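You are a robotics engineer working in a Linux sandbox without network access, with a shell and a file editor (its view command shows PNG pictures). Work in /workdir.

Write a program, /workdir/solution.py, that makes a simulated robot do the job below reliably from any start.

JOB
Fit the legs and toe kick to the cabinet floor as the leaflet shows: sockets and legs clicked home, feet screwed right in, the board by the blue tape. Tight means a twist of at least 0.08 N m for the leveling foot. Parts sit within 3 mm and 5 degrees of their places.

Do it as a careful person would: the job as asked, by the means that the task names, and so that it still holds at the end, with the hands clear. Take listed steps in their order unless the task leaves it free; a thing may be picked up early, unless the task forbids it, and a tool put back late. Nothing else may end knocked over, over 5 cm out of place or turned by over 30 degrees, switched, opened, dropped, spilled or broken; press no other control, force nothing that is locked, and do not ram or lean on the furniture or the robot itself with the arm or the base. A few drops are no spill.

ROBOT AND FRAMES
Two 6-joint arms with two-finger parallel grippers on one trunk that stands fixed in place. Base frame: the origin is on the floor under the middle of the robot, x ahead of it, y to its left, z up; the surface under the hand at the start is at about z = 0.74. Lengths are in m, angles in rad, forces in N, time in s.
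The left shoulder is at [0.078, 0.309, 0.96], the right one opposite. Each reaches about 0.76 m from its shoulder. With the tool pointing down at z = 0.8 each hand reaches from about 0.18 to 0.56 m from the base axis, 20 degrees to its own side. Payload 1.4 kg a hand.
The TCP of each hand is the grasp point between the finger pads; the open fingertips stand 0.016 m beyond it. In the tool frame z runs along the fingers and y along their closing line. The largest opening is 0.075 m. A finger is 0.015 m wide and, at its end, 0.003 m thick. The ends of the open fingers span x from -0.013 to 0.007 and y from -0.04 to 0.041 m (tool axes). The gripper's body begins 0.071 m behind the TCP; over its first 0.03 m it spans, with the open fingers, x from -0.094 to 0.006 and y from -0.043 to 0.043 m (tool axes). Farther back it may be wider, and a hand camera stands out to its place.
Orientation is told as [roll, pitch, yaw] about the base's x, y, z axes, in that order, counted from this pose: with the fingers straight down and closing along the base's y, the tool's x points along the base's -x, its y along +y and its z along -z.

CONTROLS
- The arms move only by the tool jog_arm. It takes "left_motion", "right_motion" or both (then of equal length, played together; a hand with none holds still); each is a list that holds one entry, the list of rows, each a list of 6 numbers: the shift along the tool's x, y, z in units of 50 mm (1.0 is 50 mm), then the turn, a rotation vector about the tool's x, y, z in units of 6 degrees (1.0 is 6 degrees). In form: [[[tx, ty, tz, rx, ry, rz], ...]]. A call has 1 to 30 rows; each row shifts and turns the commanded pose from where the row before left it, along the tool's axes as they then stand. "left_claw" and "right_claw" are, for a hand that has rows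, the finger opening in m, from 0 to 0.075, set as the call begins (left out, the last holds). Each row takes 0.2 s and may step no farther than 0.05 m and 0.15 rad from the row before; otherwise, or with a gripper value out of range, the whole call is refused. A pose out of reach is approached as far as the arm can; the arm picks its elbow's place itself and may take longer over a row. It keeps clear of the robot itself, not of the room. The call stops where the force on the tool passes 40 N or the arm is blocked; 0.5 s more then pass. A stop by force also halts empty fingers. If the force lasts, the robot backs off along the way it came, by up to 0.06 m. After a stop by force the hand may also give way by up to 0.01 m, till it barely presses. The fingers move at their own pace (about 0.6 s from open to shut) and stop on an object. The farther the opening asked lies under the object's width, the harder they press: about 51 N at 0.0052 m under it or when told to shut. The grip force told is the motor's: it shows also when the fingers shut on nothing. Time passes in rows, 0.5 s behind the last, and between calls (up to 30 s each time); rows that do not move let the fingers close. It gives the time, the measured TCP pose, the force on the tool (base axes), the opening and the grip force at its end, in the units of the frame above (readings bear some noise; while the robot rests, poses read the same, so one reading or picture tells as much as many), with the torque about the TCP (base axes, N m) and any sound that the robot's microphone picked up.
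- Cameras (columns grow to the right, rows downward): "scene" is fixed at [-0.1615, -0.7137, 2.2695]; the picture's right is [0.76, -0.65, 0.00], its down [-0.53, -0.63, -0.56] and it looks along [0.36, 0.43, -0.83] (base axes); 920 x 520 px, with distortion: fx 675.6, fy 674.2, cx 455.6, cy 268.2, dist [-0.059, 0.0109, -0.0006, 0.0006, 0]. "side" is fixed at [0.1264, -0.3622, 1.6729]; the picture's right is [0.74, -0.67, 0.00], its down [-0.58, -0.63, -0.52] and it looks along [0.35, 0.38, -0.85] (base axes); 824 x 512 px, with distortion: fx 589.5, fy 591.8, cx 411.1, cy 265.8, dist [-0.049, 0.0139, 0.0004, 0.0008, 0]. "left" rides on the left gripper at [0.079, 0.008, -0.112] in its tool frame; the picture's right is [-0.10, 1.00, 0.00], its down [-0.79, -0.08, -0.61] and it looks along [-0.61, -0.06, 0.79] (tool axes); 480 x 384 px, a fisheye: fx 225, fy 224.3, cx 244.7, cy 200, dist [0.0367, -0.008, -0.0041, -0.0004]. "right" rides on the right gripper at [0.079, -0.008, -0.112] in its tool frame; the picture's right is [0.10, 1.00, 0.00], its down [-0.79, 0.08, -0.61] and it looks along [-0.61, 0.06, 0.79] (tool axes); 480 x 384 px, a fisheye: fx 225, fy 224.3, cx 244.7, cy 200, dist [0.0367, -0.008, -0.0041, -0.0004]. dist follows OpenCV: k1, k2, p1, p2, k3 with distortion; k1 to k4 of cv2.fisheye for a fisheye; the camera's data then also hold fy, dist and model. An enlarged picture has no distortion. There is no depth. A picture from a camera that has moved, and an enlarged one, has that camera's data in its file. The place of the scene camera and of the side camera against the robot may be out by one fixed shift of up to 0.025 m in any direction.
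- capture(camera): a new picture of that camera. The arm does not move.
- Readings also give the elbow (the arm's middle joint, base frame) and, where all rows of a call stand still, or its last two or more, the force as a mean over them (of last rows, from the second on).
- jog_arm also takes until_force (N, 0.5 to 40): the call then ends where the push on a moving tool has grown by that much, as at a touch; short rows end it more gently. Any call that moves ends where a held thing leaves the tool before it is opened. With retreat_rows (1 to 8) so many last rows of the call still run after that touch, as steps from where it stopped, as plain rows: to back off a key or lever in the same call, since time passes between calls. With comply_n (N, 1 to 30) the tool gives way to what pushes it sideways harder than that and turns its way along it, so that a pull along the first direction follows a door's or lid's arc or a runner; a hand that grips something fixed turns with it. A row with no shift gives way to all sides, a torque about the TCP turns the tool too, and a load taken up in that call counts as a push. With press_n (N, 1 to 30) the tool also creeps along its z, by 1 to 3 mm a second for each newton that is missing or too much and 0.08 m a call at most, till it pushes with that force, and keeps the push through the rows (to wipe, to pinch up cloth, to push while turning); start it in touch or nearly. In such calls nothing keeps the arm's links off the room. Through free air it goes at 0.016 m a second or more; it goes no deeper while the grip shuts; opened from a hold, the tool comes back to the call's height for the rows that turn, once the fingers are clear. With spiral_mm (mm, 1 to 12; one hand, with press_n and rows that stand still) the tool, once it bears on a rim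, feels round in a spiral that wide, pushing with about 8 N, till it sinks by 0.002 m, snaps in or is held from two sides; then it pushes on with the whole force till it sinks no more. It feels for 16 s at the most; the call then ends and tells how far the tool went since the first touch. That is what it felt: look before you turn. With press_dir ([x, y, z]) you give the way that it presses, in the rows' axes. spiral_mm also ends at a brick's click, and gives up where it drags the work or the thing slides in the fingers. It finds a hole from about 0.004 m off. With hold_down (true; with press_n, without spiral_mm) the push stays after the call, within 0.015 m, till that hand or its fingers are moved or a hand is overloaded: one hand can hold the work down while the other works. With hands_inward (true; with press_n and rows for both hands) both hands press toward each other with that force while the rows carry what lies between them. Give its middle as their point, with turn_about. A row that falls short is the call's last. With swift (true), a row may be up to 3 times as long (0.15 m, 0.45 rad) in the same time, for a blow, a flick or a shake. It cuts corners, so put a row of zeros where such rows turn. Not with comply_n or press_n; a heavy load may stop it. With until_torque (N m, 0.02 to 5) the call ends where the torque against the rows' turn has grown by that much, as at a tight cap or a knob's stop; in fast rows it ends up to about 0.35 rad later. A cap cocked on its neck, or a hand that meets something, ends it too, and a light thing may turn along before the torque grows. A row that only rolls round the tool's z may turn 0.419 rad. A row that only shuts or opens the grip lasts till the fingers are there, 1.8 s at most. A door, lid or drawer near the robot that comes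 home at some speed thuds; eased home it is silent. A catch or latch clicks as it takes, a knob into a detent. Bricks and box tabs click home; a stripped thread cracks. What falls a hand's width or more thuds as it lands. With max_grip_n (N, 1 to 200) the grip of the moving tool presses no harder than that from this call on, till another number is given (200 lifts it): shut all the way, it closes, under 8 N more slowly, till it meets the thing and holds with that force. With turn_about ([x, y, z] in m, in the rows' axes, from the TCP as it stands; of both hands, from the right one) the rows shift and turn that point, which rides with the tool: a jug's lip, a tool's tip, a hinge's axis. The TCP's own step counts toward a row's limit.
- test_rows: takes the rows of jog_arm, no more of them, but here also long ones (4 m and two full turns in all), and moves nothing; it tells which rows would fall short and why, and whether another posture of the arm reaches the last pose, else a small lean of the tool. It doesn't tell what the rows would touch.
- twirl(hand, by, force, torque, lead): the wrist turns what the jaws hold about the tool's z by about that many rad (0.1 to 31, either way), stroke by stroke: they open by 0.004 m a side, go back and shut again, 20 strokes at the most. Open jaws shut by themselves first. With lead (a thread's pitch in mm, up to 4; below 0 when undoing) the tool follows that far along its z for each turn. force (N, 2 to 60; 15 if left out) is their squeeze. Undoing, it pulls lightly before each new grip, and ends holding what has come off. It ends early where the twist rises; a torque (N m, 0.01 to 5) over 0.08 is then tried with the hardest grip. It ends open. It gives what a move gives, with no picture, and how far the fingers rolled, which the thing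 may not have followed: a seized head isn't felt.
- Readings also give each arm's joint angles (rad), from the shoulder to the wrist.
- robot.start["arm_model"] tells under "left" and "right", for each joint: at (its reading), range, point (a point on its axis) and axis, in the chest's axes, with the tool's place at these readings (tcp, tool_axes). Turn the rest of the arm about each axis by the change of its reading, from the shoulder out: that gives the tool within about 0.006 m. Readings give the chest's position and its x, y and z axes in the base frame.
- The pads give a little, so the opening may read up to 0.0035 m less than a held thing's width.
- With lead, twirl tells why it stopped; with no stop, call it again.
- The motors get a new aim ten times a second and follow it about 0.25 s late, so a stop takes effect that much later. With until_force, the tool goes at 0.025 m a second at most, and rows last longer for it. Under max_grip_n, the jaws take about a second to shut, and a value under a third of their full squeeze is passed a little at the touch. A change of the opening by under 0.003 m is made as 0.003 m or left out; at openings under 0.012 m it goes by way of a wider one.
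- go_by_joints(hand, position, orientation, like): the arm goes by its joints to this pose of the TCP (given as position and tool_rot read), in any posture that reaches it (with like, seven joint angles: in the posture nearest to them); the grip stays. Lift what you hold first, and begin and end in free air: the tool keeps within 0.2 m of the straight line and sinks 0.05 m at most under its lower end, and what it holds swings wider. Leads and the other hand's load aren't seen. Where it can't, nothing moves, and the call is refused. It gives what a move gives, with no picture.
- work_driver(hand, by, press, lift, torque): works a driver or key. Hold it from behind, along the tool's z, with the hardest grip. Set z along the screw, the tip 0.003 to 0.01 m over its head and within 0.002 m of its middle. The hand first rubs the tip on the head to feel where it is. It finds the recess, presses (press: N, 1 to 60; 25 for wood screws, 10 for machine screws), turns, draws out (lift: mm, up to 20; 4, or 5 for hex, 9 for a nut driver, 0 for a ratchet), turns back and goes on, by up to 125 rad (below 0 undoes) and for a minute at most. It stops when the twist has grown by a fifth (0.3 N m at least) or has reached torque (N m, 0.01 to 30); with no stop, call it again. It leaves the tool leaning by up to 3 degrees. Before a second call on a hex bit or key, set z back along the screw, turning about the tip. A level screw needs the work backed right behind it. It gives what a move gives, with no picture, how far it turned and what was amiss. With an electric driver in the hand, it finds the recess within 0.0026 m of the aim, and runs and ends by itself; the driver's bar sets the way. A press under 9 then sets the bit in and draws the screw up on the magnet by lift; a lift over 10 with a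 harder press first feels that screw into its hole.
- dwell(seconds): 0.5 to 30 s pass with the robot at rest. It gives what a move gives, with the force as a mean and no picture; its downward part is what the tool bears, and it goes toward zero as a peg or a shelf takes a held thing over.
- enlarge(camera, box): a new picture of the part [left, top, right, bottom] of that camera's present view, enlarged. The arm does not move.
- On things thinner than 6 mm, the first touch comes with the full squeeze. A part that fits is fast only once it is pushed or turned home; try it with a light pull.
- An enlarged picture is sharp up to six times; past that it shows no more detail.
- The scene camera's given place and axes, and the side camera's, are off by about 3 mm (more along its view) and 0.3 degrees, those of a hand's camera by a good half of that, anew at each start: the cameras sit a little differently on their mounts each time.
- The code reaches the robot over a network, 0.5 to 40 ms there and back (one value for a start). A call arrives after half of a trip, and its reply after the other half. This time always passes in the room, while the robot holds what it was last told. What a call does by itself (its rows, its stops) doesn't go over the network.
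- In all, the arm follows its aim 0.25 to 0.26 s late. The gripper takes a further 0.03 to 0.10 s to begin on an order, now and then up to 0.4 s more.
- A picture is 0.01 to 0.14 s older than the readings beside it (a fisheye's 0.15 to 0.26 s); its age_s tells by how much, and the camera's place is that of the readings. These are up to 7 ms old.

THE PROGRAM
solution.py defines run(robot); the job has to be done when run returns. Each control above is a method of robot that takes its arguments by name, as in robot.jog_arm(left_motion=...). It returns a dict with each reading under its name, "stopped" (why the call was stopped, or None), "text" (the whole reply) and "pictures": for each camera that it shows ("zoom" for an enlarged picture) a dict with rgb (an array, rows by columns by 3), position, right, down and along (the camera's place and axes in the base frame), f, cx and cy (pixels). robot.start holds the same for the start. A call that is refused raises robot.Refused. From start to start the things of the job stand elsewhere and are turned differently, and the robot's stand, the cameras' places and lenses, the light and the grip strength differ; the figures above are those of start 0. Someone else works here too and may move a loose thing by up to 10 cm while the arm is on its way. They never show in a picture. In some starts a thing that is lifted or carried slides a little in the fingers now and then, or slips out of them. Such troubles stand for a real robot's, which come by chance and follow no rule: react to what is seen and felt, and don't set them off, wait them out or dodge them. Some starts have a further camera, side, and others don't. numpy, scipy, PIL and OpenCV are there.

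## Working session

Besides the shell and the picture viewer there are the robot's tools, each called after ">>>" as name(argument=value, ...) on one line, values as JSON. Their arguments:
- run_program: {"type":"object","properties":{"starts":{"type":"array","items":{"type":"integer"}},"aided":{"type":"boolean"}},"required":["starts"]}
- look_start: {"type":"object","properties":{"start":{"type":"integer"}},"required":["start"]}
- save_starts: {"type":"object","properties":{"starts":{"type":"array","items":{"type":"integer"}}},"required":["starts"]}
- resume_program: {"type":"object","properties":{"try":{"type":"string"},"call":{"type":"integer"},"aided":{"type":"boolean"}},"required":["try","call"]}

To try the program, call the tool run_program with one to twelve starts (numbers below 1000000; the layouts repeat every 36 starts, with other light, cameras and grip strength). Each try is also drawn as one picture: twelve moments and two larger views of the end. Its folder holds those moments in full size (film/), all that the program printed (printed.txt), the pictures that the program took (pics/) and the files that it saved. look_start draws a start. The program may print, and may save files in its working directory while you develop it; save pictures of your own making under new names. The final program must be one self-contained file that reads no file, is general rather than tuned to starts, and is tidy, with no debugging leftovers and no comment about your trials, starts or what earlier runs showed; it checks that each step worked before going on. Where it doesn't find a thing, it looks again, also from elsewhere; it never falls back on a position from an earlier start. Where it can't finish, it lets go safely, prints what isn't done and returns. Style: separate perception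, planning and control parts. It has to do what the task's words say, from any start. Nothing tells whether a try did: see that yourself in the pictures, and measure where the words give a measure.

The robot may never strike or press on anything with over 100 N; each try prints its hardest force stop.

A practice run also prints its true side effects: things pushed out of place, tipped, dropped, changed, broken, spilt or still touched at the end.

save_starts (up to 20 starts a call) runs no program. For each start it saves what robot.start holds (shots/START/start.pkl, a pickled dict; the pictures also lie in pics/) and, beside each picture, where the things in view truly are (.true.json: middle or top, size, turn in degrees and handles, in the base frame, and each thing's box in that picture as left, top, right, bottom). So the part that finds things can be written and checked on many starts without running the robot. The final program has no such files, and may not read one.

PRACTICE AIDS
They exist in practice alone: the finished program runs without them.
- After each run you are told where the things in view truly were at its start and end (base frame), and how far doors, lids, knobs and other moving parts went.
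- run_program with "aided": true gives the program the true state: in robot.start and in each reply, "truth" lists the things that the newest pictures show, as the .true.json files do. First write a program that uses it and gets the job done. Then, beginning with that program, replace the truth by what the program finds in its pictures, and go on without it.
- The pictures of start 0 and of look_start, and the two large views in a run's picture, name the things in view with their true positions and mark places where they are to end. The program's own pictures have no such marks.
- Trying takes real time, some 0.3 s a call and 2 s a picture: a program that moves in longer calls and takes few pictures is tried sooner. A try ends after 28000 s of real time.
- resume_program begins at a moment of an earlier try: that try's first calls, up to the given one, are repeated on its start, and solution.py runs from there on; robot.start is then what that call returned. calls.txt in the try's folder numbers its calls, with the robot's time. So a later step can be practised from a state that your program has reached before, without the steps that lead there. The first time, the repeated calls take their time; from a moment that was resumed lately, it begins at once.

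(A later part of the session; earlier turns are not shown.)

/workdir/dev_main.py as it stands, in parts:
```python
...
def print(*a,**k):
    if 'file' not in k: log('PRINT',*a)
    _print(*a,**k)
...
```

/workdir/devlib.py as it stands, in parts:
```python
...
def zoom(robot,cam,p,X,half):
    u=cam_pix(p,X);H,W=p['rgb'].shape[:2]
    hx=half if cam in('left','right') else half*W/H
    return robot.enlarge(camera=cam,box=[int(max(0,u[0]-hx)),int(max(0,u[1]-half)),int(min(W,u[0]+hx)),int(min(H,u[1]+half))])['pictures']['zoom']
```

```bash
cd /workdir; cat src/e_job.py
```

```text
# How far off a board in the hand may be, in millimetres and degrees: as it is, and when it may have slid in the fingers.
HELD_BOARD, SHIFTED_BOARD = ((4, 4, 3), (2, 1.5, 1)), ((12, 6, 10), (4, 5, 2))


class Scout:
    """Moves the arms through free air and keeps the world model true with their cameras."""

    # Spots to look at, in the panel's frame, and the kinds of part that are laid out there.
    PART_SPOTS = [((-0.33, -0.04), (SOCKET, LEG)), ((-0.33, 0.18), (SOCKET, LEG)), ((0.35, -0.04), (FOOT, CLIP)), ((0.35, 0.18), (FOOT, CLIP))]
    # Looks that show an arm's errors: place along the panel, distance, and bearing, slant and roll in degrees.
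    TRIAL_LOOKS = [(0.05, 0.42, 0, 30, 0), (0.1, 0.33, 35, 25, -35), (0.1, 0.33, -35, 25, 35), (0.12, 0.3, 0, 55, 0),
                   (0.1, 0.3, 20, 10, 70), (0.1, 0.3, -20, 10, -70), (0.14, 0.26, 0, 15, 0), (0.24, 0.3, 0, 35, 0)]

    def __init__(self, world, arms, planner):
        self.world, self.arms, self.planner = world, arms, planner

    def park(self, arm):
        if np.abs(arm.joints - PARKED).max() > 0.1:
            arm.travel(*self.planner.route(arm, PARKED, arm.width))

    def go(self, arm, joints, claw=None, alone=True, exact=True):
        """Bring an arm to these joint angles, or near them; the other one first gets out of the way."""
        if self.world.panel:
            self.world.move_panel(level(self.world.panel.pose, PANEL_Z))
        for other in self.arms:
            if alone and other is not arm and not other.load:
                self.park(other)
        if not arm.travel(*self.planner.route(arm, joints, max(arm.width, claw or 0)), claw) and exact:
            raise Setback(f"the {arm.side} arm fell short of its goal")

    def look_at(self, point, distance, arms=None, alone=True, **wishes):
        """Bring the best placed free hand's camera to bear on a point; returns the arm and its view, or None twice."""
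        choices = [(*self.planner.viewpoint(arm, point, distance, alone=alone, **wishes), arm) for arm in arms or self.arms if not arm.load]
        _, joints, arm = min(choices, key=lambda choice: choice[0])
        if joints is None:
            return None, None
        self.go(arm, joints, WIDEST, alone, exact=False)
        return arm, arm.view()

    def post_watcher(self, arm, point, distance, slant, hiders=(), across=False):
        """Have the other hand's camera look along the panel, or across it, at a point where this arm works; returns that other arm."""
        watcher = next(other for other in self.arms if other is not arm)
        outward, (along, sight) = point - watcher.linkage.base, self.world.panel.pose[:3, :2].T
        sight = sight if across else along * np.sign(along @ (arm.linkage.base - watcher.linkage.base))
        hiders = [*hiders, *arm.body()] + [thing for thing in self.world.things() if thing.shape in (BOARD, LEAFLET, FOOT)]
        bearing = np.clip(wrap(np.arctan2(sight[1], sight[0]) - np.arctan2(outward[1], outward[0])), -60 * DEG, 60 * DEG)
        if not self.look_at(point, distance, [watcher], False, bearing=bearing, slant=slant, hiders=hiders)[1]:
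            raise Setback(f"the {watcher.side} hand finds no place from which to watch")
        return watcher

    def on_panel(self, x, y, z=0.0):
        return apply(self.world.panel.pose, np.array([x, y, z]))

    # ---------------------------------------------------------------- the panel

    def find_panel(self):
        """Look over the table until the panel shows; returns the view and the sighting."""
        for slant, spot, arm in itertools.product((25, 40), [(0.42, 0.15), (0.42, -0.05), (0.42, 0.35)], self.arms):
            view = None if arm.load else self.look_at(np.r_[spot, PANEL_Z], 0.5, [arm], slant=slant * DEG)[1]
            if view:
                sightings = [locate(view, PANEL, guess, camera_doubt(view, place_of(guess), 15, 3) + doubt(8, 1.5))
                             for guess in guess_panel(view)]
                best = max(sightings, key=lambda sighting: sighting.match * sighting.in_view)
                if best.good(0.6 if self.world.fitted else 0.7, 0.45):
                    return view, best
        raise Setback("the cabinet floor is not to be seen")

    def learn_arms(self):
        """Find the panel, and learn from looks at it where each hand truly is."""
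        looks = [self.find_panel()]
        panel = self.world.panel = Thing(PANEL, calibrate(looks[0][1].pose, looks))
        self.guard_leaflet(panel.pose @ shift(0, 0.16, 0))
        for arm in sorted(self.arms, key=lambda arm: arm.linkage is not looks[0][0].linkage):
            side = np.sign(apply(inverse(panel.pose), arm.linkage.base)[0])
            for along, distance, *angles in self.TRIAL_LOOKS:
                wishes = dict(zip(("bearing", "slant", "roll"), np.array(angles) * DEG))
                view = self.look_at(self.on_panel(side * along, 0), distance, [arm], **wishes)[1]
                if view:
                    known = sum(seen.linkage is arm.linkage for seen, _ in looks)
                    unsure = camera_doubt(view, place_of(panel.pose), *((18, 4), (12, 2.5), (7, 1.5))[min(known, 2)])
                    sighting = locate(view, PANEL, panel.pose, unsure)
                    if sighting.good(0.7, 0.3):
                        looks.append((view, sighting))
                        panel.pose = calibrate(panel.pose, looks)
            if sum(view.linkage is arm.linkage for view, _ in looks) < 3:
                raise Setback(f"the {arm.side} hand has too poor a view of the cabinet floor")

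    def check_panel(self):
        """Look whether the panel has been moved, with the hands kept high."""
        with self.world.hands_over(0.12):
            arm, view = self.look_at(place_of(self.world.panel.pose), 0.42)
            if not view or not self.match_panel(arm, view):
                self.world.move_panel(self.find_panel()[1].pose)

    def in_the_way(self, arm, without=()):
        """The things that may hide something from an arm's camera."""
        for other in self.arms:
            if other.load:
                other.load.thing.pose = other.pose @ other.load.seat
        things = self.world.things() + [other.load.thing for other in self.arms if other.load]
        things += [part for other in self.arms if other is not arm for part in other.body()]
        return [thing for thing in things if thing not in without and thing.shape not in (PANEL, RACK, LEAFLET)]

    def match_panel(self, arm, view):
        """Set the panel, with all that is fitted to it, where this view shows it; returns the sighting, or None."""
        guess, others = self.world.panel.pose, self.in_the_way(arm)
        for slide in (3, 14):
            unsure = camera_doubt(view, place_of(guess), 4, 0.8) + doubt((slide, slide, 0.1), (0.1, 0.1, slide / 4))
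            sighting = locate(view, PANEL, guess, unsure, others)
            if sighting.good(0.62, 0.08):
                self.world.move_panel(sighting.pose)
                return sighting
        return None

    def sight_panel(self, arm, view):
        sighting = self.match_panel(arm, view)
        if not sighting:
            raise Setback("the cabinet floor is not where it was")
        return sighting

    # ---------------------------------------------------------------- the board and the leaflet

    def guard_leaflet(self, board_pose):
        """Keep the hands out of all the room behind the board in which the leaflet may stand."""
        self.world.fixtures = [thing for thing in self.world.fixtures if thing.shape is not LEAFLET] + [
            Thing(LEAFLET, level(board_pose, TABLE_Z) @ shift(x, 0.045, 0) @ LEAFLET_LEAN) for x in (-0.1, 0.1)]

    def find_board(self, touched=False):
        """Look for the board behind the panel. One that has been touched may be on the panel too, or stand askew."""
        self.world.loose = [thing for thing in self.world.loose if thing.shape is not BOARD]
        spots = [(x, y, TABLE_Z - PANEL_Z) for x, y in itertools.product((0, -0.08, 0.08), (0.2, 0.16, 0.25, 0.3))]
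        spots += [(0, 0.116, HOME_HEIGHT[BOARD]), (0, 0, 0)] * touched
        for distance, slant in ((0.42, 35), (0.5, 50), (0.35, 20)):
            arm, view = self.look_at(self.on_panel(0, 0.17), distance, slant=slant * DEG)
            if view and self.match_panel(arm, view):
                panel, others, best = self.world.panel.pose, self.in_the_way(arm), None
                unsure = doubt((25, 18, 8), (5, 2, 5), panel) if touched else doubt((25, 18, 1), (0.7, 0.3, 5), panel)
                for spot in spots:
                    sighting = locate_board(view, panel @ shift(*spot), unsure, others)
                    if sighting.good(best.match if best else 0.62, 0.25):
                        best = sighting
                    if best and best.match > 0.85:
                        break
                if best:
                    self.world.move_panel(level(panel, PANEL_Z))
                    board = Thing(BOARD, self.world.panel.pose @ inverse(panel) @ best.pose)
                    self.world.loose.append(board)
                    if touched:
                        self.gauge_board(board, [self.watch_board(arm), arm], doubt((5, 8, 6), (4, 2, 2), panel))
                    return board
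        raise Setback("the board is not to be seen")

    def find_leaflet(self, board):
        frame = level(board.pose, TABLE_Z)
        self.guard_leaflet(frame)
        view = self.look_at(apply(frame, np.array([0, 0.14, 0.15])), 0.55, slant=65 * DEG)[1]
        if view:
            unsure = doubt((18, 15, 2), (1.5, 0.4, 4), frame)
            best = max((locate(view, LEAFLET, frame @ shift(x, 0.06, 0) @ LEAFLET_LEAN, unsure, [board]) for x in np.arange(-0.16, 0.17, 0.04)),
                       key=lambda sighting: sighting.match * sighting.in_view ** 0.3)
            if best.good(0.55, 0.25):
                self.world.fixtures = [thing for thing in self.world.fixtures if thing.shape is not LEAFLET] + [Thing(LEAFLET, best.pose)]

    # ---------------------------------------------------------------- the small parts

    def survey(self):
        """Find everything that is laid out on the table."""
        self.world.loose = []
        self.find_leaflet(self.find_board())
        for spot, shapes in self.PART_SPOTS:
            self.look_over(self.on_panel(*spot), shapes)
        rack = find_rack(self.world.panel, self.world.at_hand(SOCKET))
        if rack is not None:
            self.world.fixtures += [Thing(RACK, rack), Thing(RACK, rack @ shift(RACK_SPAN, 0, 0))]
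        self.find_missing()
        self.world.ground = TABLE_Z

    def missing(self):
        held = [arm.load.thing.shape for arm in self.arms if arm.load]
        return [shape for shape in (SOCKET, LEG, FOOT, CLIP) if self.world.missing(shape) > held.count(shape)]

    def find_missing(self, rounds=2):
        """Look for parts that are not accounted for: where one was last seen, then everywhere, and again from other sides."""
        near, self.world.last_seen = self.world.last_seen, None
        spots = [self.on_panel(x, y) for (x, y), _ in self.PART_SPOTS] + [self.on_panel(x, y) for x in (-0.12, 0.12) for y in (-0.04, 0.18)]
        if near is not None:
            spots = [np.r_[near[:2], PANEL_Z]] + sorted(spots, key=lambda spot: np.linalg.norm(spot - near))
        with self.world.hands_over(0.08):
            for attempt, spot in itertools.product(range(rounds), spots):
                if self.missing():
                    bearing, slant = self.planner.random.uniform((-50, -10), (50, 45)) if attempt else (0, 22)
                    self.look_over(spot, self.missing(), bearing=bearing * DEG, slant=slant * DEG)

    def look_into(self, shape, hole):
        """See whether a part that was lost over its place stands in it."""
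        home, near = self.world.home(shape, hole), self.world.last_seen
        if not self.world.missing(shape) or near is not None and np.linalg.norm((near - place_of(home))[:2]) > 60 * MM:
            return
        arm, view = self.look_at(apply(home, shape.middle), 0.3, slant=45 * DEG)
        if view:
            self.sight_panel(arm, view)
            guess, others = self.world.home(shape, hole) @ shift(0, 0, 6 * MM), self.in_the_way(arm)
            zoom = arm.view(apply(guess, shape.middle), shape.radius + 30 * MM)
            sighting = locate(zoom, shape, guess, doubt((1.5, 1.5, 5), (3, 3, 12)), others)
            if sighting.good(0.7, 0.25) and has_colour(zoom, shape, sighting.pose, others):
                self.world.loose.append(Thing(shape, sighting.pose))

    def look_over(self, spot, shapes, **wishes):
        """Enlarge each blot of the right colour round a spot, and note the parts that are found."""
        arm, view = self.look_at(spot, 0.36, **wishes)
        for group in ((SOCKET, LEG), (FOOT,), (CLIP,)) if view else ():
            tried = []
            while len(tried) < 12 and set(group) & set(shapes) & set(self.missing()):
                others = self.in_the_way(arm)
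                known = others + [thing for thing in self.world.fixtures if thing.shape is LEAFLET and CLIP not in group]
                seeds = [seed for seed in blobs(view, group[0], spot, 0.25, known)
                         if self.on_table(seed) and all(np.linalg.norm(seed - old) > 18 * MM for old in tried)]
                if not seeds:
                    break
                tried.append(seeds[0])
                support = self.world.support(seeds[0])
                seed = view.on_plane(view.project(seeds[0]), support + 22 * MM)
                zoom = arm.view(seed, 0.085)
                thing = identify(zoom, group, seed, support, others)
                if thing and thing.shape in self.missing() and all(np.linalg.norm(thing.middle - other.middle) > 25 * MM for other in others):
                    self.world.loose.append(thing)
                    if not thing.ends_known:
                        tell_ends(zoom, thing, others)

    def on_table(self, point):
        x, y, _ = apply(inverse(self.world.panel.pose), point)
        return -0.56 < x < 0.62 and -0.26 < y < 0.44

    def sight(self, arm, thing, again=False):
        """Measure a loose thing anew, with less doubt if that is done again. If it is gone, strike it off."""
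        shape, others, millimetres = thing.shape, self.in_the_way(arm, [thing]), 2.0 if again else 4.0
        view = arm.view(thing.middle, shape.radius + 25 * MM)
        unsure = camera_doubt(view, thing.middle, millimetres, 0.6) + doubt((millimetres, millimetres, 0.5), (0.6, 0.6, millimetres))
        sighting = locate(view, shape, thing.pose, unsure, others)
        if sighting.match < 0.7 and (not again or sighting.match < 0.5):
            other = identify(view, [shape], thing.middle, self.world.support(thing.middle), others, sighting.match + 0.15)
            if other:
                thing.pose, thing.ends_known = other.pose, other.ends_known
                raise Setback(f"a {shape.name} lies otherwise than it seemed")
        strayed = np.linalg.norm(apply(sighting.pose, shape.middle) - thing.middle) > 12 * MM
        if not sighting.good(0.65 if strayed else 0.5, 0.1) or strayed and not has_colour(view, shape, sighting.pose, others):
            self.world.lose(thing)
            raise Setback(f"a {shape.name} is not where it was")
        thing.pose = sighting.pose
        if not thing.ends_known:
            tell_ends(view, thing, others)

    def learn_ends(self, leg):
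        """Look along a leg until it shows which of its ends is open."""
        axis = leg.pose[:3, 2]
        for aside, slant in itertools.product((0, 25, -25), (50, 35, 65)):
            if not leg.ends_known:
                arm = min(self.arms, key=lambda arm: np.linalg.norm(leg.middle - arm.linkage.base))
                bearing = wrap(2 * (np.arctan2(axis[1], axis[0]) - np.arctan2(*(leg.middle - arm.linkage.base)[1::-1]))) / 2
                if self.look_at(leg.middle, 0.26, [arm], bearing=bearing + aside * DEG, slant=slant * DEG)[1]:
                    self.sight(arm, leg)

    # ---------------------------------------------------------------- the work in hand

    def sight_load(self, arm, margin, view=None):
        """Measure how the held part sits between the fingers; returns whether the view shows it.

        It keeps its seat unless another one fits the picture better by the margin.
        """
        load, shape = arm.load, arm.load.thing.shape
        others, guess = self.in_the_way(arm, [load.thing]), arm.pose @ load.seat
        view = view or arm.view(load.thing.middle, shape.radius + 15 * MM)

        def unsure(slide):
            spin = doubt(0.1, (0.1, 0.1, 4 * slide), guess)
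            return doubt((2.5 * slide, min(1.5, 3 * slide), 2.5 * slide), (slide, 4 * slide, slide), arm.pose) + spin

        best = refine(view, shape, guess, guess, unsure(0.12 if margin else 0.6), others)
        if margin:
            best.pose = guess
        for slide, lead in ((1, margin + 0.04), (3.5, max(margin, 0.25))):
            if best.match + best.detail + lead < 1.95:
                other = locate(view, shape, guess, unsure(slide), others)
                if other.match + other.detail > max(best.match + best.detail + lead, 1.25):
                    best = other
        if best.good(0.55, 0.08):
            load.seat, load.thing.pose = inverse(arm.pose) @ best.pose, best.pose
        return best.good(0.55, 0.08)

    def sight_fitted(self, arm, view, thing, lean=1.0, rise=0.3, spin=0.1):
        """Measure a fitted part, which may lean about its hole, stand high or be turned by so many degrees and millimetres."""
        unsure = pivot_doubt((thing.middle - place_of(self.world.panel.pose)) * UP, (1, 1, rise), (lean, lean, spin)) + doubt(0.5, 0.05)
        sighting = locate(view, thing.shape, thing.pose, unsure, self.in_the_way(arm, [thing]))
        if sighting.good(0.5, 0.05):
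            thing.pose = sighting.pose
        return sighting.good(0.5, 0.05)

    def gauge(self, arm, hole, lean):
        """Measure the held part and what is to take it, which may lean by so many degrees; returns the part's home."""
        shape = arm.load.thing.shape
        panel = self.sight_panel(arm, arm.view())
        home = self.world.home(shape, hole)
        top, bottom = apply(arm.load.thing.pose, 2 * shape.middle[2] * UP), apply(home, (DEPTH[shape] - 20 * MM) * UP)
        zoom = arm.view((top + bottom) / 2, np.linalg.norm(top - bottom) / 2 + 35 * MM)
        self.sight_load(arm, 0.4, zoom)
        if shape is SOCKET:
            closer = refine(zoom, PANEL, panel.pose, panel.pose, panel.covariance, self.in_the_way(arm))
            if closer.good(0.6, 0):
                self.world.move_panel(closer.pose)
            return self.world.home(shape, hole)
        receiver = self.world.fitted[RECEIVER[shape], hole]
        receiver.pose = self.world.home(receiver.shape, hole)
        self.sight_fitted(arm, zoom, receiver, lean)
        home = home @ turn("z", CLIP_LEAD)
        return spun_like(receiver.pose @ shift(0, 0, HOME_HEIGHT[shape] - HOME_HEIGHT[receiver.shape]), home)

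    def height_of_fitted(self, arm, shape, hole, rise=3.0):
        """Measure a part in its place; returns how far it stands over its home, or None if it is not seen there."""
        thing = self.world.fitted[shape, hole]
        self.sight_panel(arm, arm.view())
        before = thing.pose
        if not self.sight_fitted(arm, arm.view(thing.middle, shape.radius + 25 * MM), thing, 1.2, rise, 3.0):
            return None
        if shape.round:
            thing.pose = spun_like(thing.pose, before)
        return apply(inverse(self.world.home(shape, hole)), thing.middle)[2] - shape.middle[2]

    def check_clicked(self):
        """After a pop, look which of the parts that were clicked in has come out."""
        for arm in self.arms:
            arm.pops = 0
        for hole in HOLES:
            shape = next((shape for shape in (LEG, SOCKET) if (shape, hole) in self.world.fitted), None)
            arm = shape and (FOOT, hole) not in self.world.fitted and self.look_at(self.world.fitted[shape, hole].middle, 0.3, slant=45 * DEG)[0]
            if arm:
                height = self.height_of_fitted(arm, shape, hole)
                if height is None or height > 2.5 * MM:
                    self.world.unfit(shape, hole)

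    def clip_turn(self, watcher, hole):
        """The clockwise angle that takes a fitted clip to its home; None if its channel is hidden."""
        self.sight_panel(watcher, watcher.view())
        clip, home = self.world.fitted[CLIP, hole], self.world.home(CLIP, hole)
        zoom = watcher.view(apply(home, CLIP.middle), 75 * MM)
        pose = find_channel(zoom, home, self.in_the_way(watcher, [clip]))
        if pose is None:
            return None
        clip.pose = pose
        self.sight_fitted(watcher, zoom, clip, lean=0.3, spin=4)
        return yaw_of(inverse(home) @ clip.pose)

    def gauge_board(self, board, eyes, unsure):
        """Measure the board against the panel with these arms' cameras; returns whether the first of them made it out.

        The pose that the last of them sees is noted.
        """
        local, seen = inverse(self.world.panel.pose) @ board.pose, []
        for eye in eyes:
            view = eye.view(self.on_panel(0, 0.06, 0.03), 0.27) if eye is not eyes[-1] else eye.view()
            self.sight_panel(eye, view)
            sighting = locate_board(view, self.world.panel.pose @ local, unsure, self.in_the_way(eye, [board]))
            seen.append(sighting.good(0.6, 0.05))
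            if all(seen):
                local, unsure = inverse(self.world.panel.pose) @ sighting.pose, sighting.covariance + doubt(0.4, 0.1)
        board.pose = self.world.panel.pose @ local
        return seen[0]

    def gauge_left_board(self, board, eyes):
        """Measure the board that has been let go in its channels; returns the twist by which it is off its home, or None."""
        home = self.world.home(BOARD, None)
        board.pose = home @ shift(0, 0.5 * MM, 0) @ turn("x", -4 * DEG)
        if not self.gauge_board(board, eyes, pivot_doubt(BOARD.middle, (2.5, 0.8, 0.7), (4, 0.2, 0.2), home)):
            return None
        middle = shift(*BOARD.middle)
        return twist_between(middle, inverse(self.world.home(BOARD, None)) @ board.pose @ middle)

    def board_is_home(self, board, eyes):
        miss = self.gauge_left_board(board, eyes)
        return miss is not None and np.linalg.norm(miss[:3]) < 2.8 * MM and np.linalg.norm(miss[3:]) < 3.5 * DEG

    def watch_board(self, arm, face=False):
        """Have the other hand's camera watch the board from its end, or else look at its face; returns that other arm."""
        return self.post_watcher(arm, self.on_panel(0, 0.11, 0.04 + 0.07 * face), 0.5, 55 * DEG, across=face)

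    def gauge_held_board(self, arm, watcher, unsure=HELD_BOARD):
        """Measure the held board with the other hand's camera and then with the holding hand's own; returns its home."""
        load, board = arm.load, arm.load.thing
        self.sight_panel(arm, arm.view())
        board.pose = arm.pose @ load.seat
        if not self.gauge_board(board, [watcher, arm], doubt(*unsure, board.pose)):
            raise Setback("the board in the hand can't be made out")
        load.seat = inverse(arm.pose) @ board.pose
        return self.world.home(BOARD, None)
```

```bash
cd /workdir; cat src/g_job.py; cat dev_b.py; cat dev_c.py; ls start0/pics runs | head -80
```

```text
# ======================================================================================
# The job
# ======================================================================================


class Job:
    """Takes the leaflet's steps in their order, and goes on after a setback."""

    TRIES = 8

    def __init__(self, robot):
        self.world = World()
        self.arms = [Arm(robot, side) for side in ("left", "right")]
        self.planner = Planner(self.world, self.arms)
        self.scout = Scout(self.world, self.arms, self.planner)
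        self.fitter = Fitter(self.world, self.planner, self.scout)

    @property
    def holder(self):
        return next((arm for arm in self.arms if arm.load), None)

    # ---------------------------------------------------------------- the steps

    def prepare(self, attempt):
        self.scout.learn_arms()
        self.scout.survey()

    def make_room(self, attempt):
        """Draw the panel nearer where its far side is at the end of the arms' reach."""
        pull = None if attempt else self.planner.panel_pull()
        if pull:
            self.fitter.pull_panel(*pull)

    def bring(self, shape, hole, attempt):
        """Make one move toward having a part of that shape in its place."""
        if self.world.last_seen is not None or not self.world.at_hand(shape):
            self.scout.look_into(shape, hole)
            self.scout.find_missing()
        for thing in self.world.at_hand(shape):
            self.scout.learn_ends(thing)
        things = [thing for thing in self.world.at_hand(shape) if thing.ends_known]
        if not things:
            raise Setback(f"no {shape.name} is at hand")
        self.world.move_panel(level(self.world.panel.pose, PANEL_Z))
        home = self.world.home(shape, hole)
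        in_place = [thing for thing in things if np.linalg.norm((thing.middle - place_of(home))[:2]) < 30 * MM]
        on_panel = [thing for thing in things if self.world.support(thing.middle) == PANEL_Z]
        moves = (self.planner.next_move(choice, home, attempt) for choice in (in_place, on_panel, things) if choice)
        move = next(filter(None, moves), None)
        if move is None:
            self.fitter.rake(*self.planner.rake(things))
        elif move.final and shape in CLICKING and attempt % 3 < 2 and move.thing.sunk_into(home):
            self.fitter.press_again(move, hole)
        else:
            self.fitter.take(move)
            if move.final:
                self.fitter.insert(move.arm, hole, 1.2 if attempt or shape is FOOT else 0.5)
            else:
                self.fitter.set_down(move.arm, move.goal)

    def fit(self, shape, hole, attempt):
        for _ in range(8):
            if (shape, hole) not in self.world.fitted:
                self.bring(shape, hole, attempt)
        if (shape, hole) not in self.world.fitted:
            raise Setback(f"no {shape.name} could be brought to its place")
        if shape is FOOT:
            self.fitter.screw(hole)

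    def fit_board(self, attempt):
        """Take the board and put it in; one that is in hand from an earlier try is taken anew only now and then."""
        if attempt % 4 == 3 and self.holder:
            self.fitter.put_aside(self.holder)
        if not self.holder:
            move, pinch = self.planner.board_move(self.scout.find_board(touched=attempt > 0), self.world.home(BOARD, None))
            self.fitter.take_board(move, pinch, (12, 20, 30)[attempt % 3])
        self.fitter.insert_board(self.holder)

    # ---------------------------------------------------------------- their order

    def undone(self):
        """The parts that are not yet home, in the leaflet's order; within one kind, the far places come first."""
        def reach(hole):
            return min(np.linalg.norm(place_of(self.world.home(BOARD, hole)) - arm.linkage.base) for arm in self.arms)

        return [(shape, hole) for shape, holes in PLACES.items()
                for hole in (sorted(holes, key=reach, reverse=True) if self.world.panel else holes)
                if (shape, hole) not in self.world.fitted or shape is FOOT and hole not in self.world.screwed]

    def recover(self):
        """Free the hands after a setback, and find again what has gone astray."""
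        for arm in self.arms:
            if arm.load and arm.width < arm.load.width and not arm.holds(arm.load.width):
                self.world.last_seen, arm.load = place_of(arm.pose), None
            self.fitter.back_off(arm)
            if arm.stalls > 2 and not arm.load:
                arm.unwind(PARKED)
        if self.world.panel:
            self.scout.check_panel()
        for arm in self.arms:
            if arm.load and arm.load.thing.shape is not BOARD:
                self.fitter.put_aside(arm)

    def persist(self, step, *args):
        """Try a step until it works; returns whether it did."""
        for attempt in range(self.TRIES):
            try:
                if attempt:
                    self.recover()
                step(*args, attempt)
                return True
            except (Setback, ValueError) as setback:
                print(f"Setback: {setback}.")
        return False

    def work(self):
        for _ in range(2 * len(self.undone())):
            if any(arm.pops for arm in self.arms):
                self.persist(lambda attempt: self.scout.check_clicked())
            if not self.undone():
                return
            shape, hole = self.undone()[0]
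            if not (self.persist(self.fit_board) if shape is BOARD else self.persist(self.fit, shape, hole)):
                return

    def withdraw(self, attempt):
        """Bring the hands clear of the work, after setting down what they hold."""
        for arm in self.arms:
            if arm.load:
                self.fitter.back_off(arm)
                self.fitter.put_aside(arm)
            self.fitter.back_off(arm)
            self.scout.park(arm)

    def give_up(self):
        for arm in self.arms:
            with suppress(Setback):
                if arm.load:
                    self.fitter.lower_and_let_go(arm)
                self.fitter.back_off(arm)

    def report(self):
        for shape, hole in self.undone():
            print(f"Not done: the {shape.name}" + (f" at the {hole} hole." if hole else "."))
        if not self.undone():
            print("Done: the sockets, clips, legs, feet and the board are fitted.")


def run(robot):
    job = Job(robot)
    if job.persist(job.prepare) and job.persist(job.make_room):
        job.work()
    if not job.persist(job.withdraw):
        job.give_up()
    job.report()
@guarded
def run(robot):
    job=setup(robot);G['cap']=1100
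    try:
        if job.persist(job.prepare):
            for t in job.world.loose: log(brief(t),t.ends_known)
            log('panel',mm(place_of(job.world.panel.pose)),'%.1f'%(yaw_of(job.world.panel.pose)/DEG),[mm(a.linkage.errors[8:11]) for a in job.arms],len([t for t in job.world.fixtures if t.shape is LEAFLET]))
            G['verbose']=1;checkpoint(job,'room');job.TRIES=4
            globals()['CLIP_LEAD']=0.0
            if job.persist(job.make_room) and all(job.persist(job.fit,sh,h) for sh in(SOCKET,CLIP) for h in CLIP_HOLES):
                W=job.world
                for sh in (LEG,FOOT):
                    for h in HOLES: W.fitted[sh,h]=Thing(sh,W.home(sh,h))
                job.persist(job.fit_board)
        if not job.persist(job.withdraw): job.give_up()
    finally: finish(job)
MANNERS=[(1.6,2.5,.5,0)]*3+[(1.6,2.5,0,0),(1.0,2.5,.5,0),(1.6,1.5,.5,0),(2.2,3.5,1,0),(1.6,2.5,.5,-1),(1.6,2.5,.5,1)]
PINCHES=[(8,0),(8,.25),(14,0),(14,.15),(14,.3),(22,.15),(22,.3),(30,.3)]
def rt(job,w):
    w.view();T=G['spy'].truth;T=T['things'] if isinstance(T,dict) else T
    f=[t for t in T if t['name']=='cabinet floor'][0];P=shift(*f['centre'][:2],PANEL_Z)@turn('z',f['yaw']*DEG)
    def near(n): return sorted([(apply(inverse(P),np.array(t['centre']))/MM,t) for t in T if t['name']==n and abs(apply(inverse(P),np.array(t['centre']))[0])<.17 and abs(apply(inverse(P),np.array(t['centre']))[1]-.1)<.05],key=lambda x:x[0][0])
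    S=near('leg socket');C=near('toe kick clip');B=near('toe kick board');o=np.mean([p for p,_ in S],0)*[1,1,0]-[0,78,0] if len(S)==2 else np.zeros(3)
    return ([(*(p-o).round(1).tolist(),t['tilt']) for p,t in B],[(float(round(p[1]-s[1],1)),round(p[2]),t['tilt'],round(wrap((t['yaw']-f['yaw'])*DEG)/DEG),round(u['yaw']-t['yaw'])%30) for (p,t),(s,u) in zip(C,S)])
def tb(w):
    w.view();T=G['spy'].truth;T=T['things'] if isinstance(T,dict) else T
    return [(round(t['centre'][2]/MM),t['tilt']) for t in T if t['name']=='toe kick board']
def leave_board(self,nudge,watcher):
    arm,load=nudge.arm,nudge.arm.load;job=G['job'];R=[];checkpoint(job,'seated');crept=False
    order=np.random.default_rng(G['spy'].n).permutation(len(MANNERS))
    for count,k in enumerate(order):
        if count: self.regrip_board(arm,load)
        self.stand_board(nudge,watcher,*MANNERS[k])
        at=twist_between(np.eye(4),inverse(self.world.home(BOARD,None))@arm.linkage.true_pose(arm.joints)@load.seat);F=arm.force@self.world.panel.pose[:3,:3]
        held=rt(job,watcher)
        arm.play([],claw=LEAVING_OPENING,rest=10);arm.load=None;miss=None
        with suppress(Setback): miss=self.scout.gauge_left_board(load.thing,[watcher,arm])
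        t=rt(job,watcher);R.append(dict(manner=MANNERS[k],at=at,F=F,held=held,miss=miss,truth=t));pickle.dump(R,open('trials.pkl','wb'))
        log('TRIAL',MANNERS[k],mm(at[:3])+dg(at[3:]),held,'->',None if miss is None else mm(miss[:3])+dg(miss[3:]),t)
        if t[0] and t[0][0][3]<4 and not crept:
            crept=True;G['spy'].dwell(seconds=30);log('CREEP',t,rt(job,watcher))
    self.world.fitted[BOARD,None]=load.thing
    arm.steer(self.over(arm,arm.pose,load.thing),step=6*MM)
Fitter.leave_board=leave_board
_take=Fitter.take_board
def take_board(self,move,pinch,force):
    skew=rotation_vector(pinch@inverse(move.grasp))[0];arm=move.arm;log('SKEW %.0f along %.0f'%(skew/DEG,move.grasp[0,3]/MM))
    if abs(skew)>12*DEG and not G.get('pinched'):
        G['pinched']=1;z0=tb(arm)
        for k in np.random.default_rng(G['spy'].n).permutation(len(PINCHES)):
            P,share=PINCHES[k];start=self.pinch_board(move,pinch,P);w0=arm.width;b0=tb(arm)
            push=share*P*np.sign(skew)*move.thing.pose[:3,1]+3*UP;way=[self.planner.above(arm,start,r) for r in np.arange(0,10,1.5)*MM]
            arm.bear(way,[push]*len(way),np.zeros(3),[arm.lag]*len(way));d=(place_of(arm.linkage.true_pose(arm.joints))-place_of(start))@move.thing.pose[:3,:3]
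            log('PINCH',P,share,'w %.1f %.1f'%(w0/MM,arm.width/MM),'hand',mm(d),'board',b0,tb(arm),'F',(arm.force@move.thing.pose[:3,:3]).round())
            way=way[::-1]+[start]*2;arm.bear(way,[push-6*UP]*len(way),np.zeros(3),[arm.lag]*len(way));arm.bear([start],[push*[.3,.3,0]-2*UP],np.zeros(3),[arm.lag])
            arm.play([],claw=BOARD_OPENING,rest=5);arm.load=None;arm.bend=np.zeros(6);self.world.loose.append(move.thing);arm.steer(self.over(arm,arm.pose,move.thing),step=6*MM)
            b=tb(arm)
            if b and z0 and (abs(b[0][0]-z0[0][0])>3 or b[0][1]>5): log('SPOILT',b);raise Setback('spoilt')
    _take(self,move,pinch,force)
Fitter.take_board=take_board
runs:
003_start9
004_start4
005_start0
006_start3
007_start4
008_start4
009_start25
010_start25
011_start25
012_start25
013_start25
014_start25
015_start25
016_start25
017_start25
018_start25
018_start3
018_start4
018_start9
019_start0
019_start7
020_start0
021_start0
021_start7
022_start0
022_start19
022_start23
022_start26
022_start28
022_start34
022_start5
022_start7
023_start25
023_start3
024_start3
025_start0
025_start25
025_start3
025_start5
026_start0
026_start25
026_start4
026_start5
027_start0
027_start25
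027_start4
027_start5
028_start5
029_start0
029_start23
029_start25
029_start3
029_start4
029_start5
030_start25
030_start37
030_start38
030_start42
030_start44
030_start46
030_start47
030_start51
030_start53
030_start57
030_start63
030_start64
031_start0
031_start21
031_start23
031_start25
031_start27
031_start5
032_start1
032_start10
032_start11
032_start13
032_start14
032_start16
032_start17
```

View /workdir/start0/pics/000_side.png

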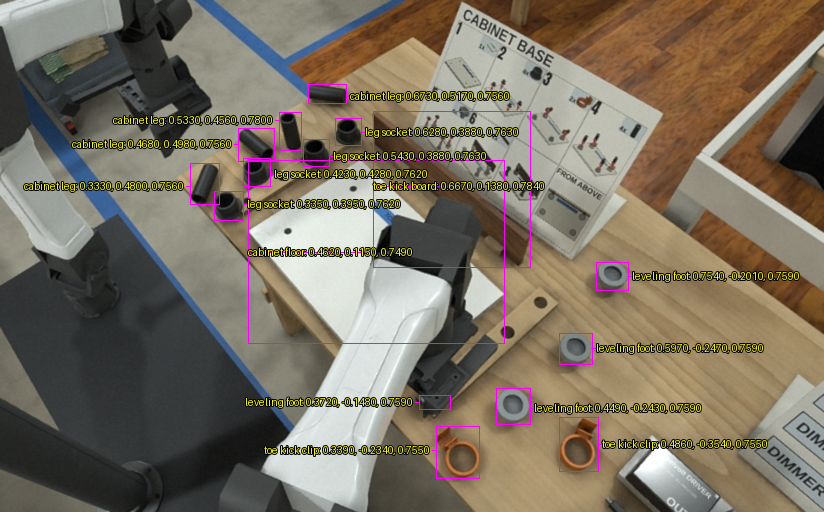

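```bash
cd /workdir; ls runs | tail -60; ls runs/044_start39 runs/044_start39/film; ls v
```

```text
030_start44
030_start46
030_start47
030_start51
030_start53
030_start57
030_start63
030_start64
031_start0
031_start21
031_start23
031_start25
031_start27
031_start5
032_start1
032_start10
032_start11
032_start13
032_start14
032_start16
032_start17
032_start2
032_start21
032_start25
032_start6
032_start8
033_start11
034_start11
035_start11
036_start11
037_start11
038_start11
039_start0
039_start1
039_start10
039_start11
039_start15
039_start18
039_start21
039_start23
039_start27
039_start28
039_start5
039_start6
040_start1
041_start11
042_start11
043_start11
044_start36
044_start37
044_start38
044_start39
044_start40
044_start41
044_start42
044_start46
044_start47
044_start51
044_start54
044_start64
runs/044_start39:
calls.pkl
calls.txt
film
film.png
log.txt
pics
printed.txt
solution.py
states.pkl
trials.pkl
views.pkl

runs/044_start39/film:
00_0s.png
01_24s.png
02_60s.png
03_86s.png
04_110s.png
05_140s.png
06_192s.png
07_256s.png
08_320s.png
09_406s.png
10_530s.png
11_656s.png
D4.pkl
a.png
b.png
clip4.png
lf_mont.png
mont.png
o1
o2
obst.png
scene0.png
scene1.png
scene2.png
side0.png
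side1.png
side2.png
x24.pkl
x27_0.pkl
x27_1.pkl
```

View /workdir/v/lf_mont.png

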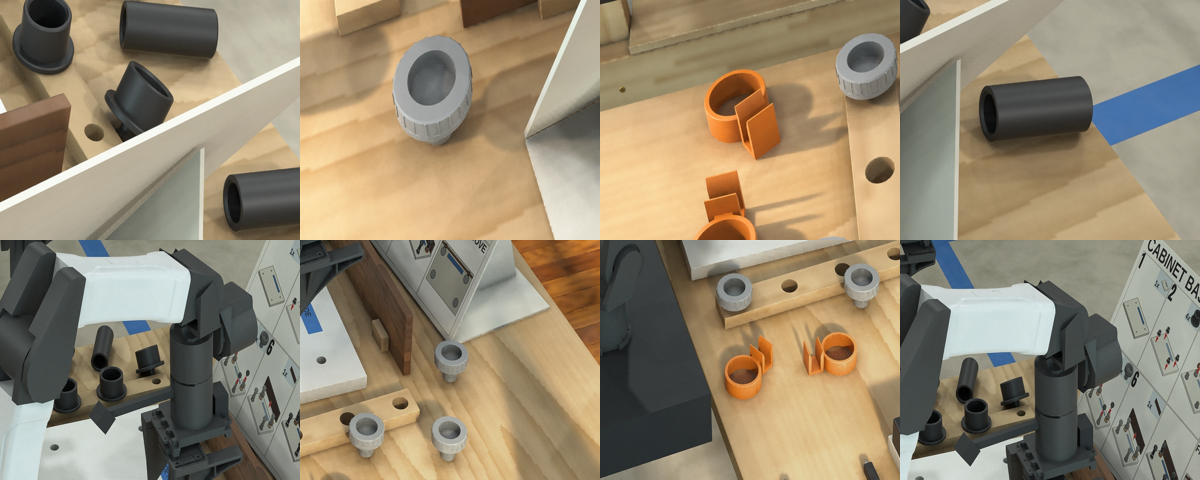

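View /workdir/v/clip4.png

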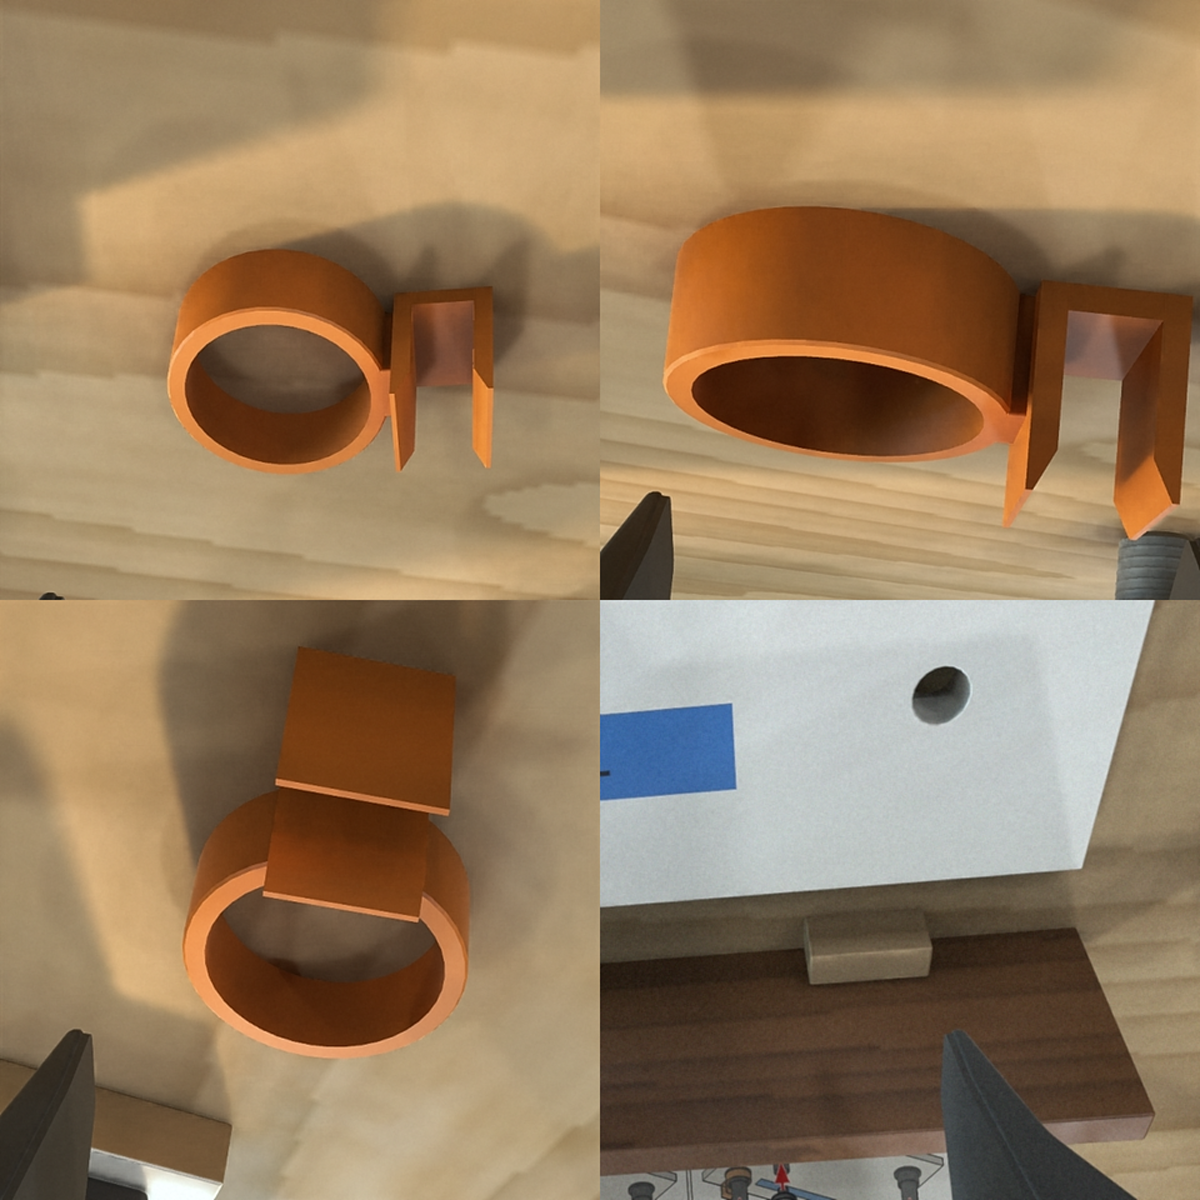

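```bash
cd /workdir; ls runs/003_start9/pics runs/004_start4/pics runs/005_start0/pics | head -80; ls runs/044_start39/pics | head -50
```

```text
runs/003_start9/pics:
000_left.json
000_left.png
000_right.json
000_right.png
000_scene.json
000_scene.png
000_side.json
000_side.png
001_zoom.json
001_zoom.png
002_zoom.json
002_zoom.png
003_zoom.json
003_zoom.png
004_zoom.json
004_zoom.png
005_zoom.json
005_zoom.png
006_zoom.json
006_zoom.png
007_zoom.json
007_zoom.png
008_zoom.json
008_zoom.png

runs/004_start4/pics:
000_left.json
000_left.png
000_right.json
000_right.png
000_scene.json
000_scene.png
000_side.json
000_side.png

runs/005_start0/pics:
000_left.json
000_left.png
000_right.json
000_right.png
000_scene.json
000_scene.png
000_side.json
000_side.png
001_zoom.json
001_zoom.png
002_zoom.json
002_zoom.png
003_zoom.json
003_zoom.png
004_zoom.json
004_zoom.png
005_zoom.json
005_zoom.png
006_zoom.json
006_zoom.png
007_zoom.json
007_zoom.png
008_zoom.json
008_zoom.png
009_zoom.json
009_zoom.png
000_left.json
000_left.png
000_right.json
000_right.png
000_scene.json
000_scene.png
000_side.json
000_side.png
001_left.json
001_left.png
002_right.json
002_right.png
006_left.json
006_left.png
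008_left.json
008_left.png
011_left.json
011_left.png
014_left.json
014_left.png
016_left.json
016_left.png
019_left.json
019_left.png
021_left.json
021_left.png
024_left.json
024_left.png
026_left.json
026_left.png
030_right.json
030_right.png
033_right.json
033_right.png
036_right.json
036_right.png
038_right.json
038_right.png
041_right.json
041_right.png
044_right.json
044_right.png
046_right.json
046_right.png
049_right.json
049_right.png
053_left.json
053_left.png
055_left.json
055_left.png
```

```bash
cd /workdir; python - <<'E'
from PIL import Image
import glob
fs=sorted(glob.glob('runs/003_start9/pics/*zoom.png'))
ims=[Image.open(f).convert('RGB') for f in fs]
print([i.size for i in ims])
W=600
o=Image.new('RGB',(W*3,500*3))
for k,i in enumerate(ims):
    i.thumbnail((W,500)); o.paste(i,(k%3*W,k//3*500))
o.save('v/a.png')
E
```

```text
[(920, 518), (920, 518), (920, 518), (920, 518), (824, 511), (824, 511), (824, 511), (824, 511)]
```

View /workdir/v/a.png

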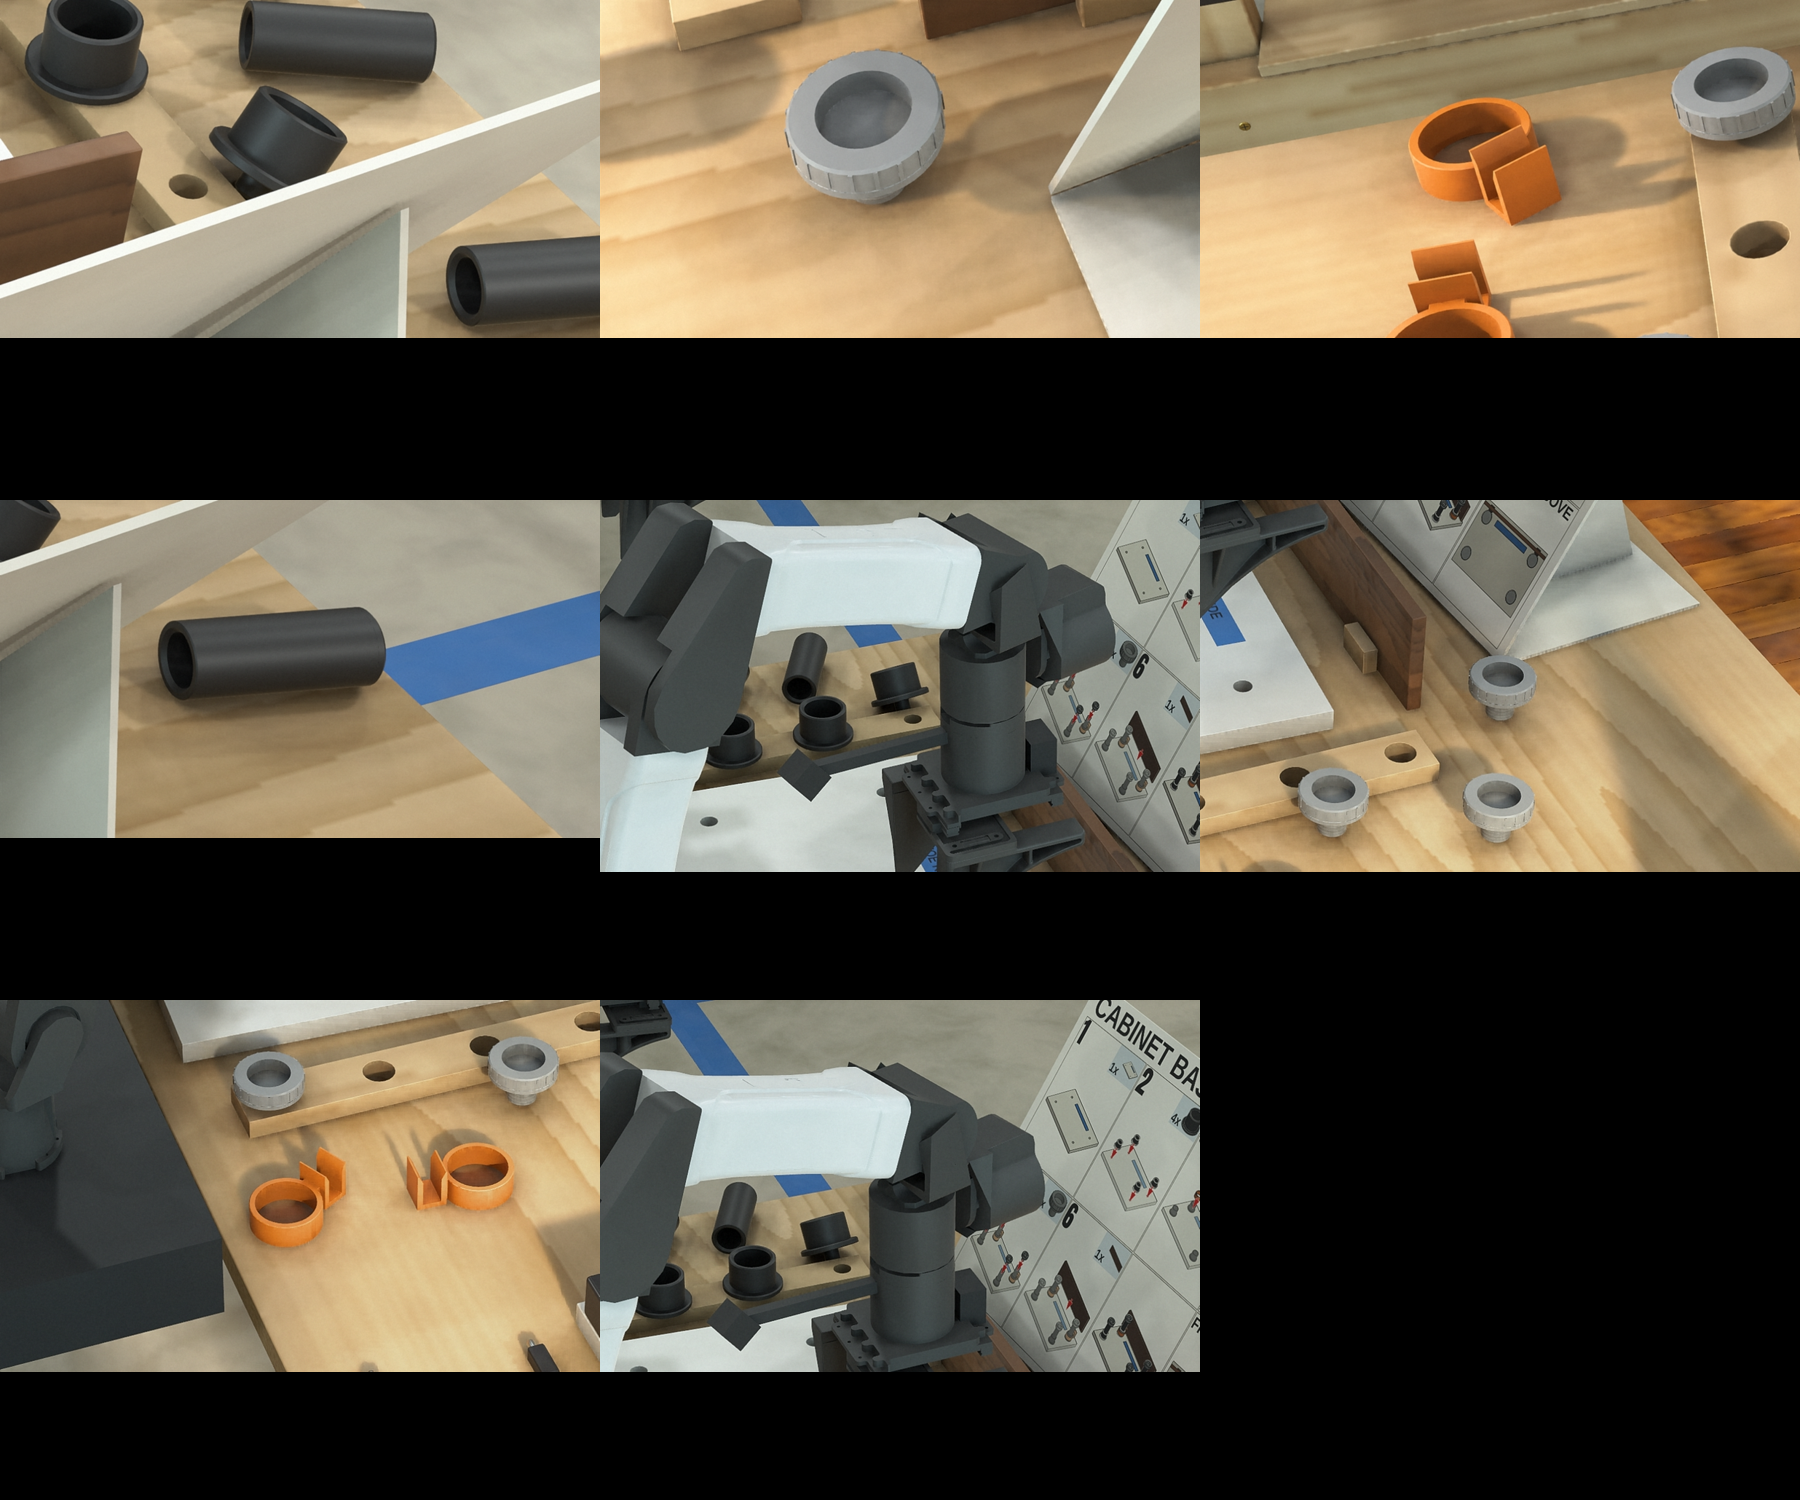

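```bash
cd /workdir; python - <<'E'
from PIL import Image
import glob
fs=sorted(glob.glob('runs/005_start0/pics/*zoom.png'))
ims=[Image.open(f).convert('RGB') for f in fs]
print([i.size for i in ims])
W=400
o=Image.new('RGB',(W*3,260*3))
for k,i in enumerate(ims[:9]):
    i.thumbnail((W,260)); o.paste(i,(k%3*W,k//3*260))
o.save('v/a.png')
E
ls runs | head -5; ls shots | head -50 | tr '\n' ' '
```

```text
[(824, 511), (824, 511), (824, 511), (824, 511), (824, 511), (480, 480), (480, 480), (480, 480), (480, 480)]
003_start9
004_start4
005_start0
006_start3
007_start4
0 1 10 108 11 12 13 14 15 16 17 18 19 2 20 21 22 23 24 25 26 27 28 29 3 30 31 32 33 34 35 36 37 4 5 6 7 72 8 9 
```

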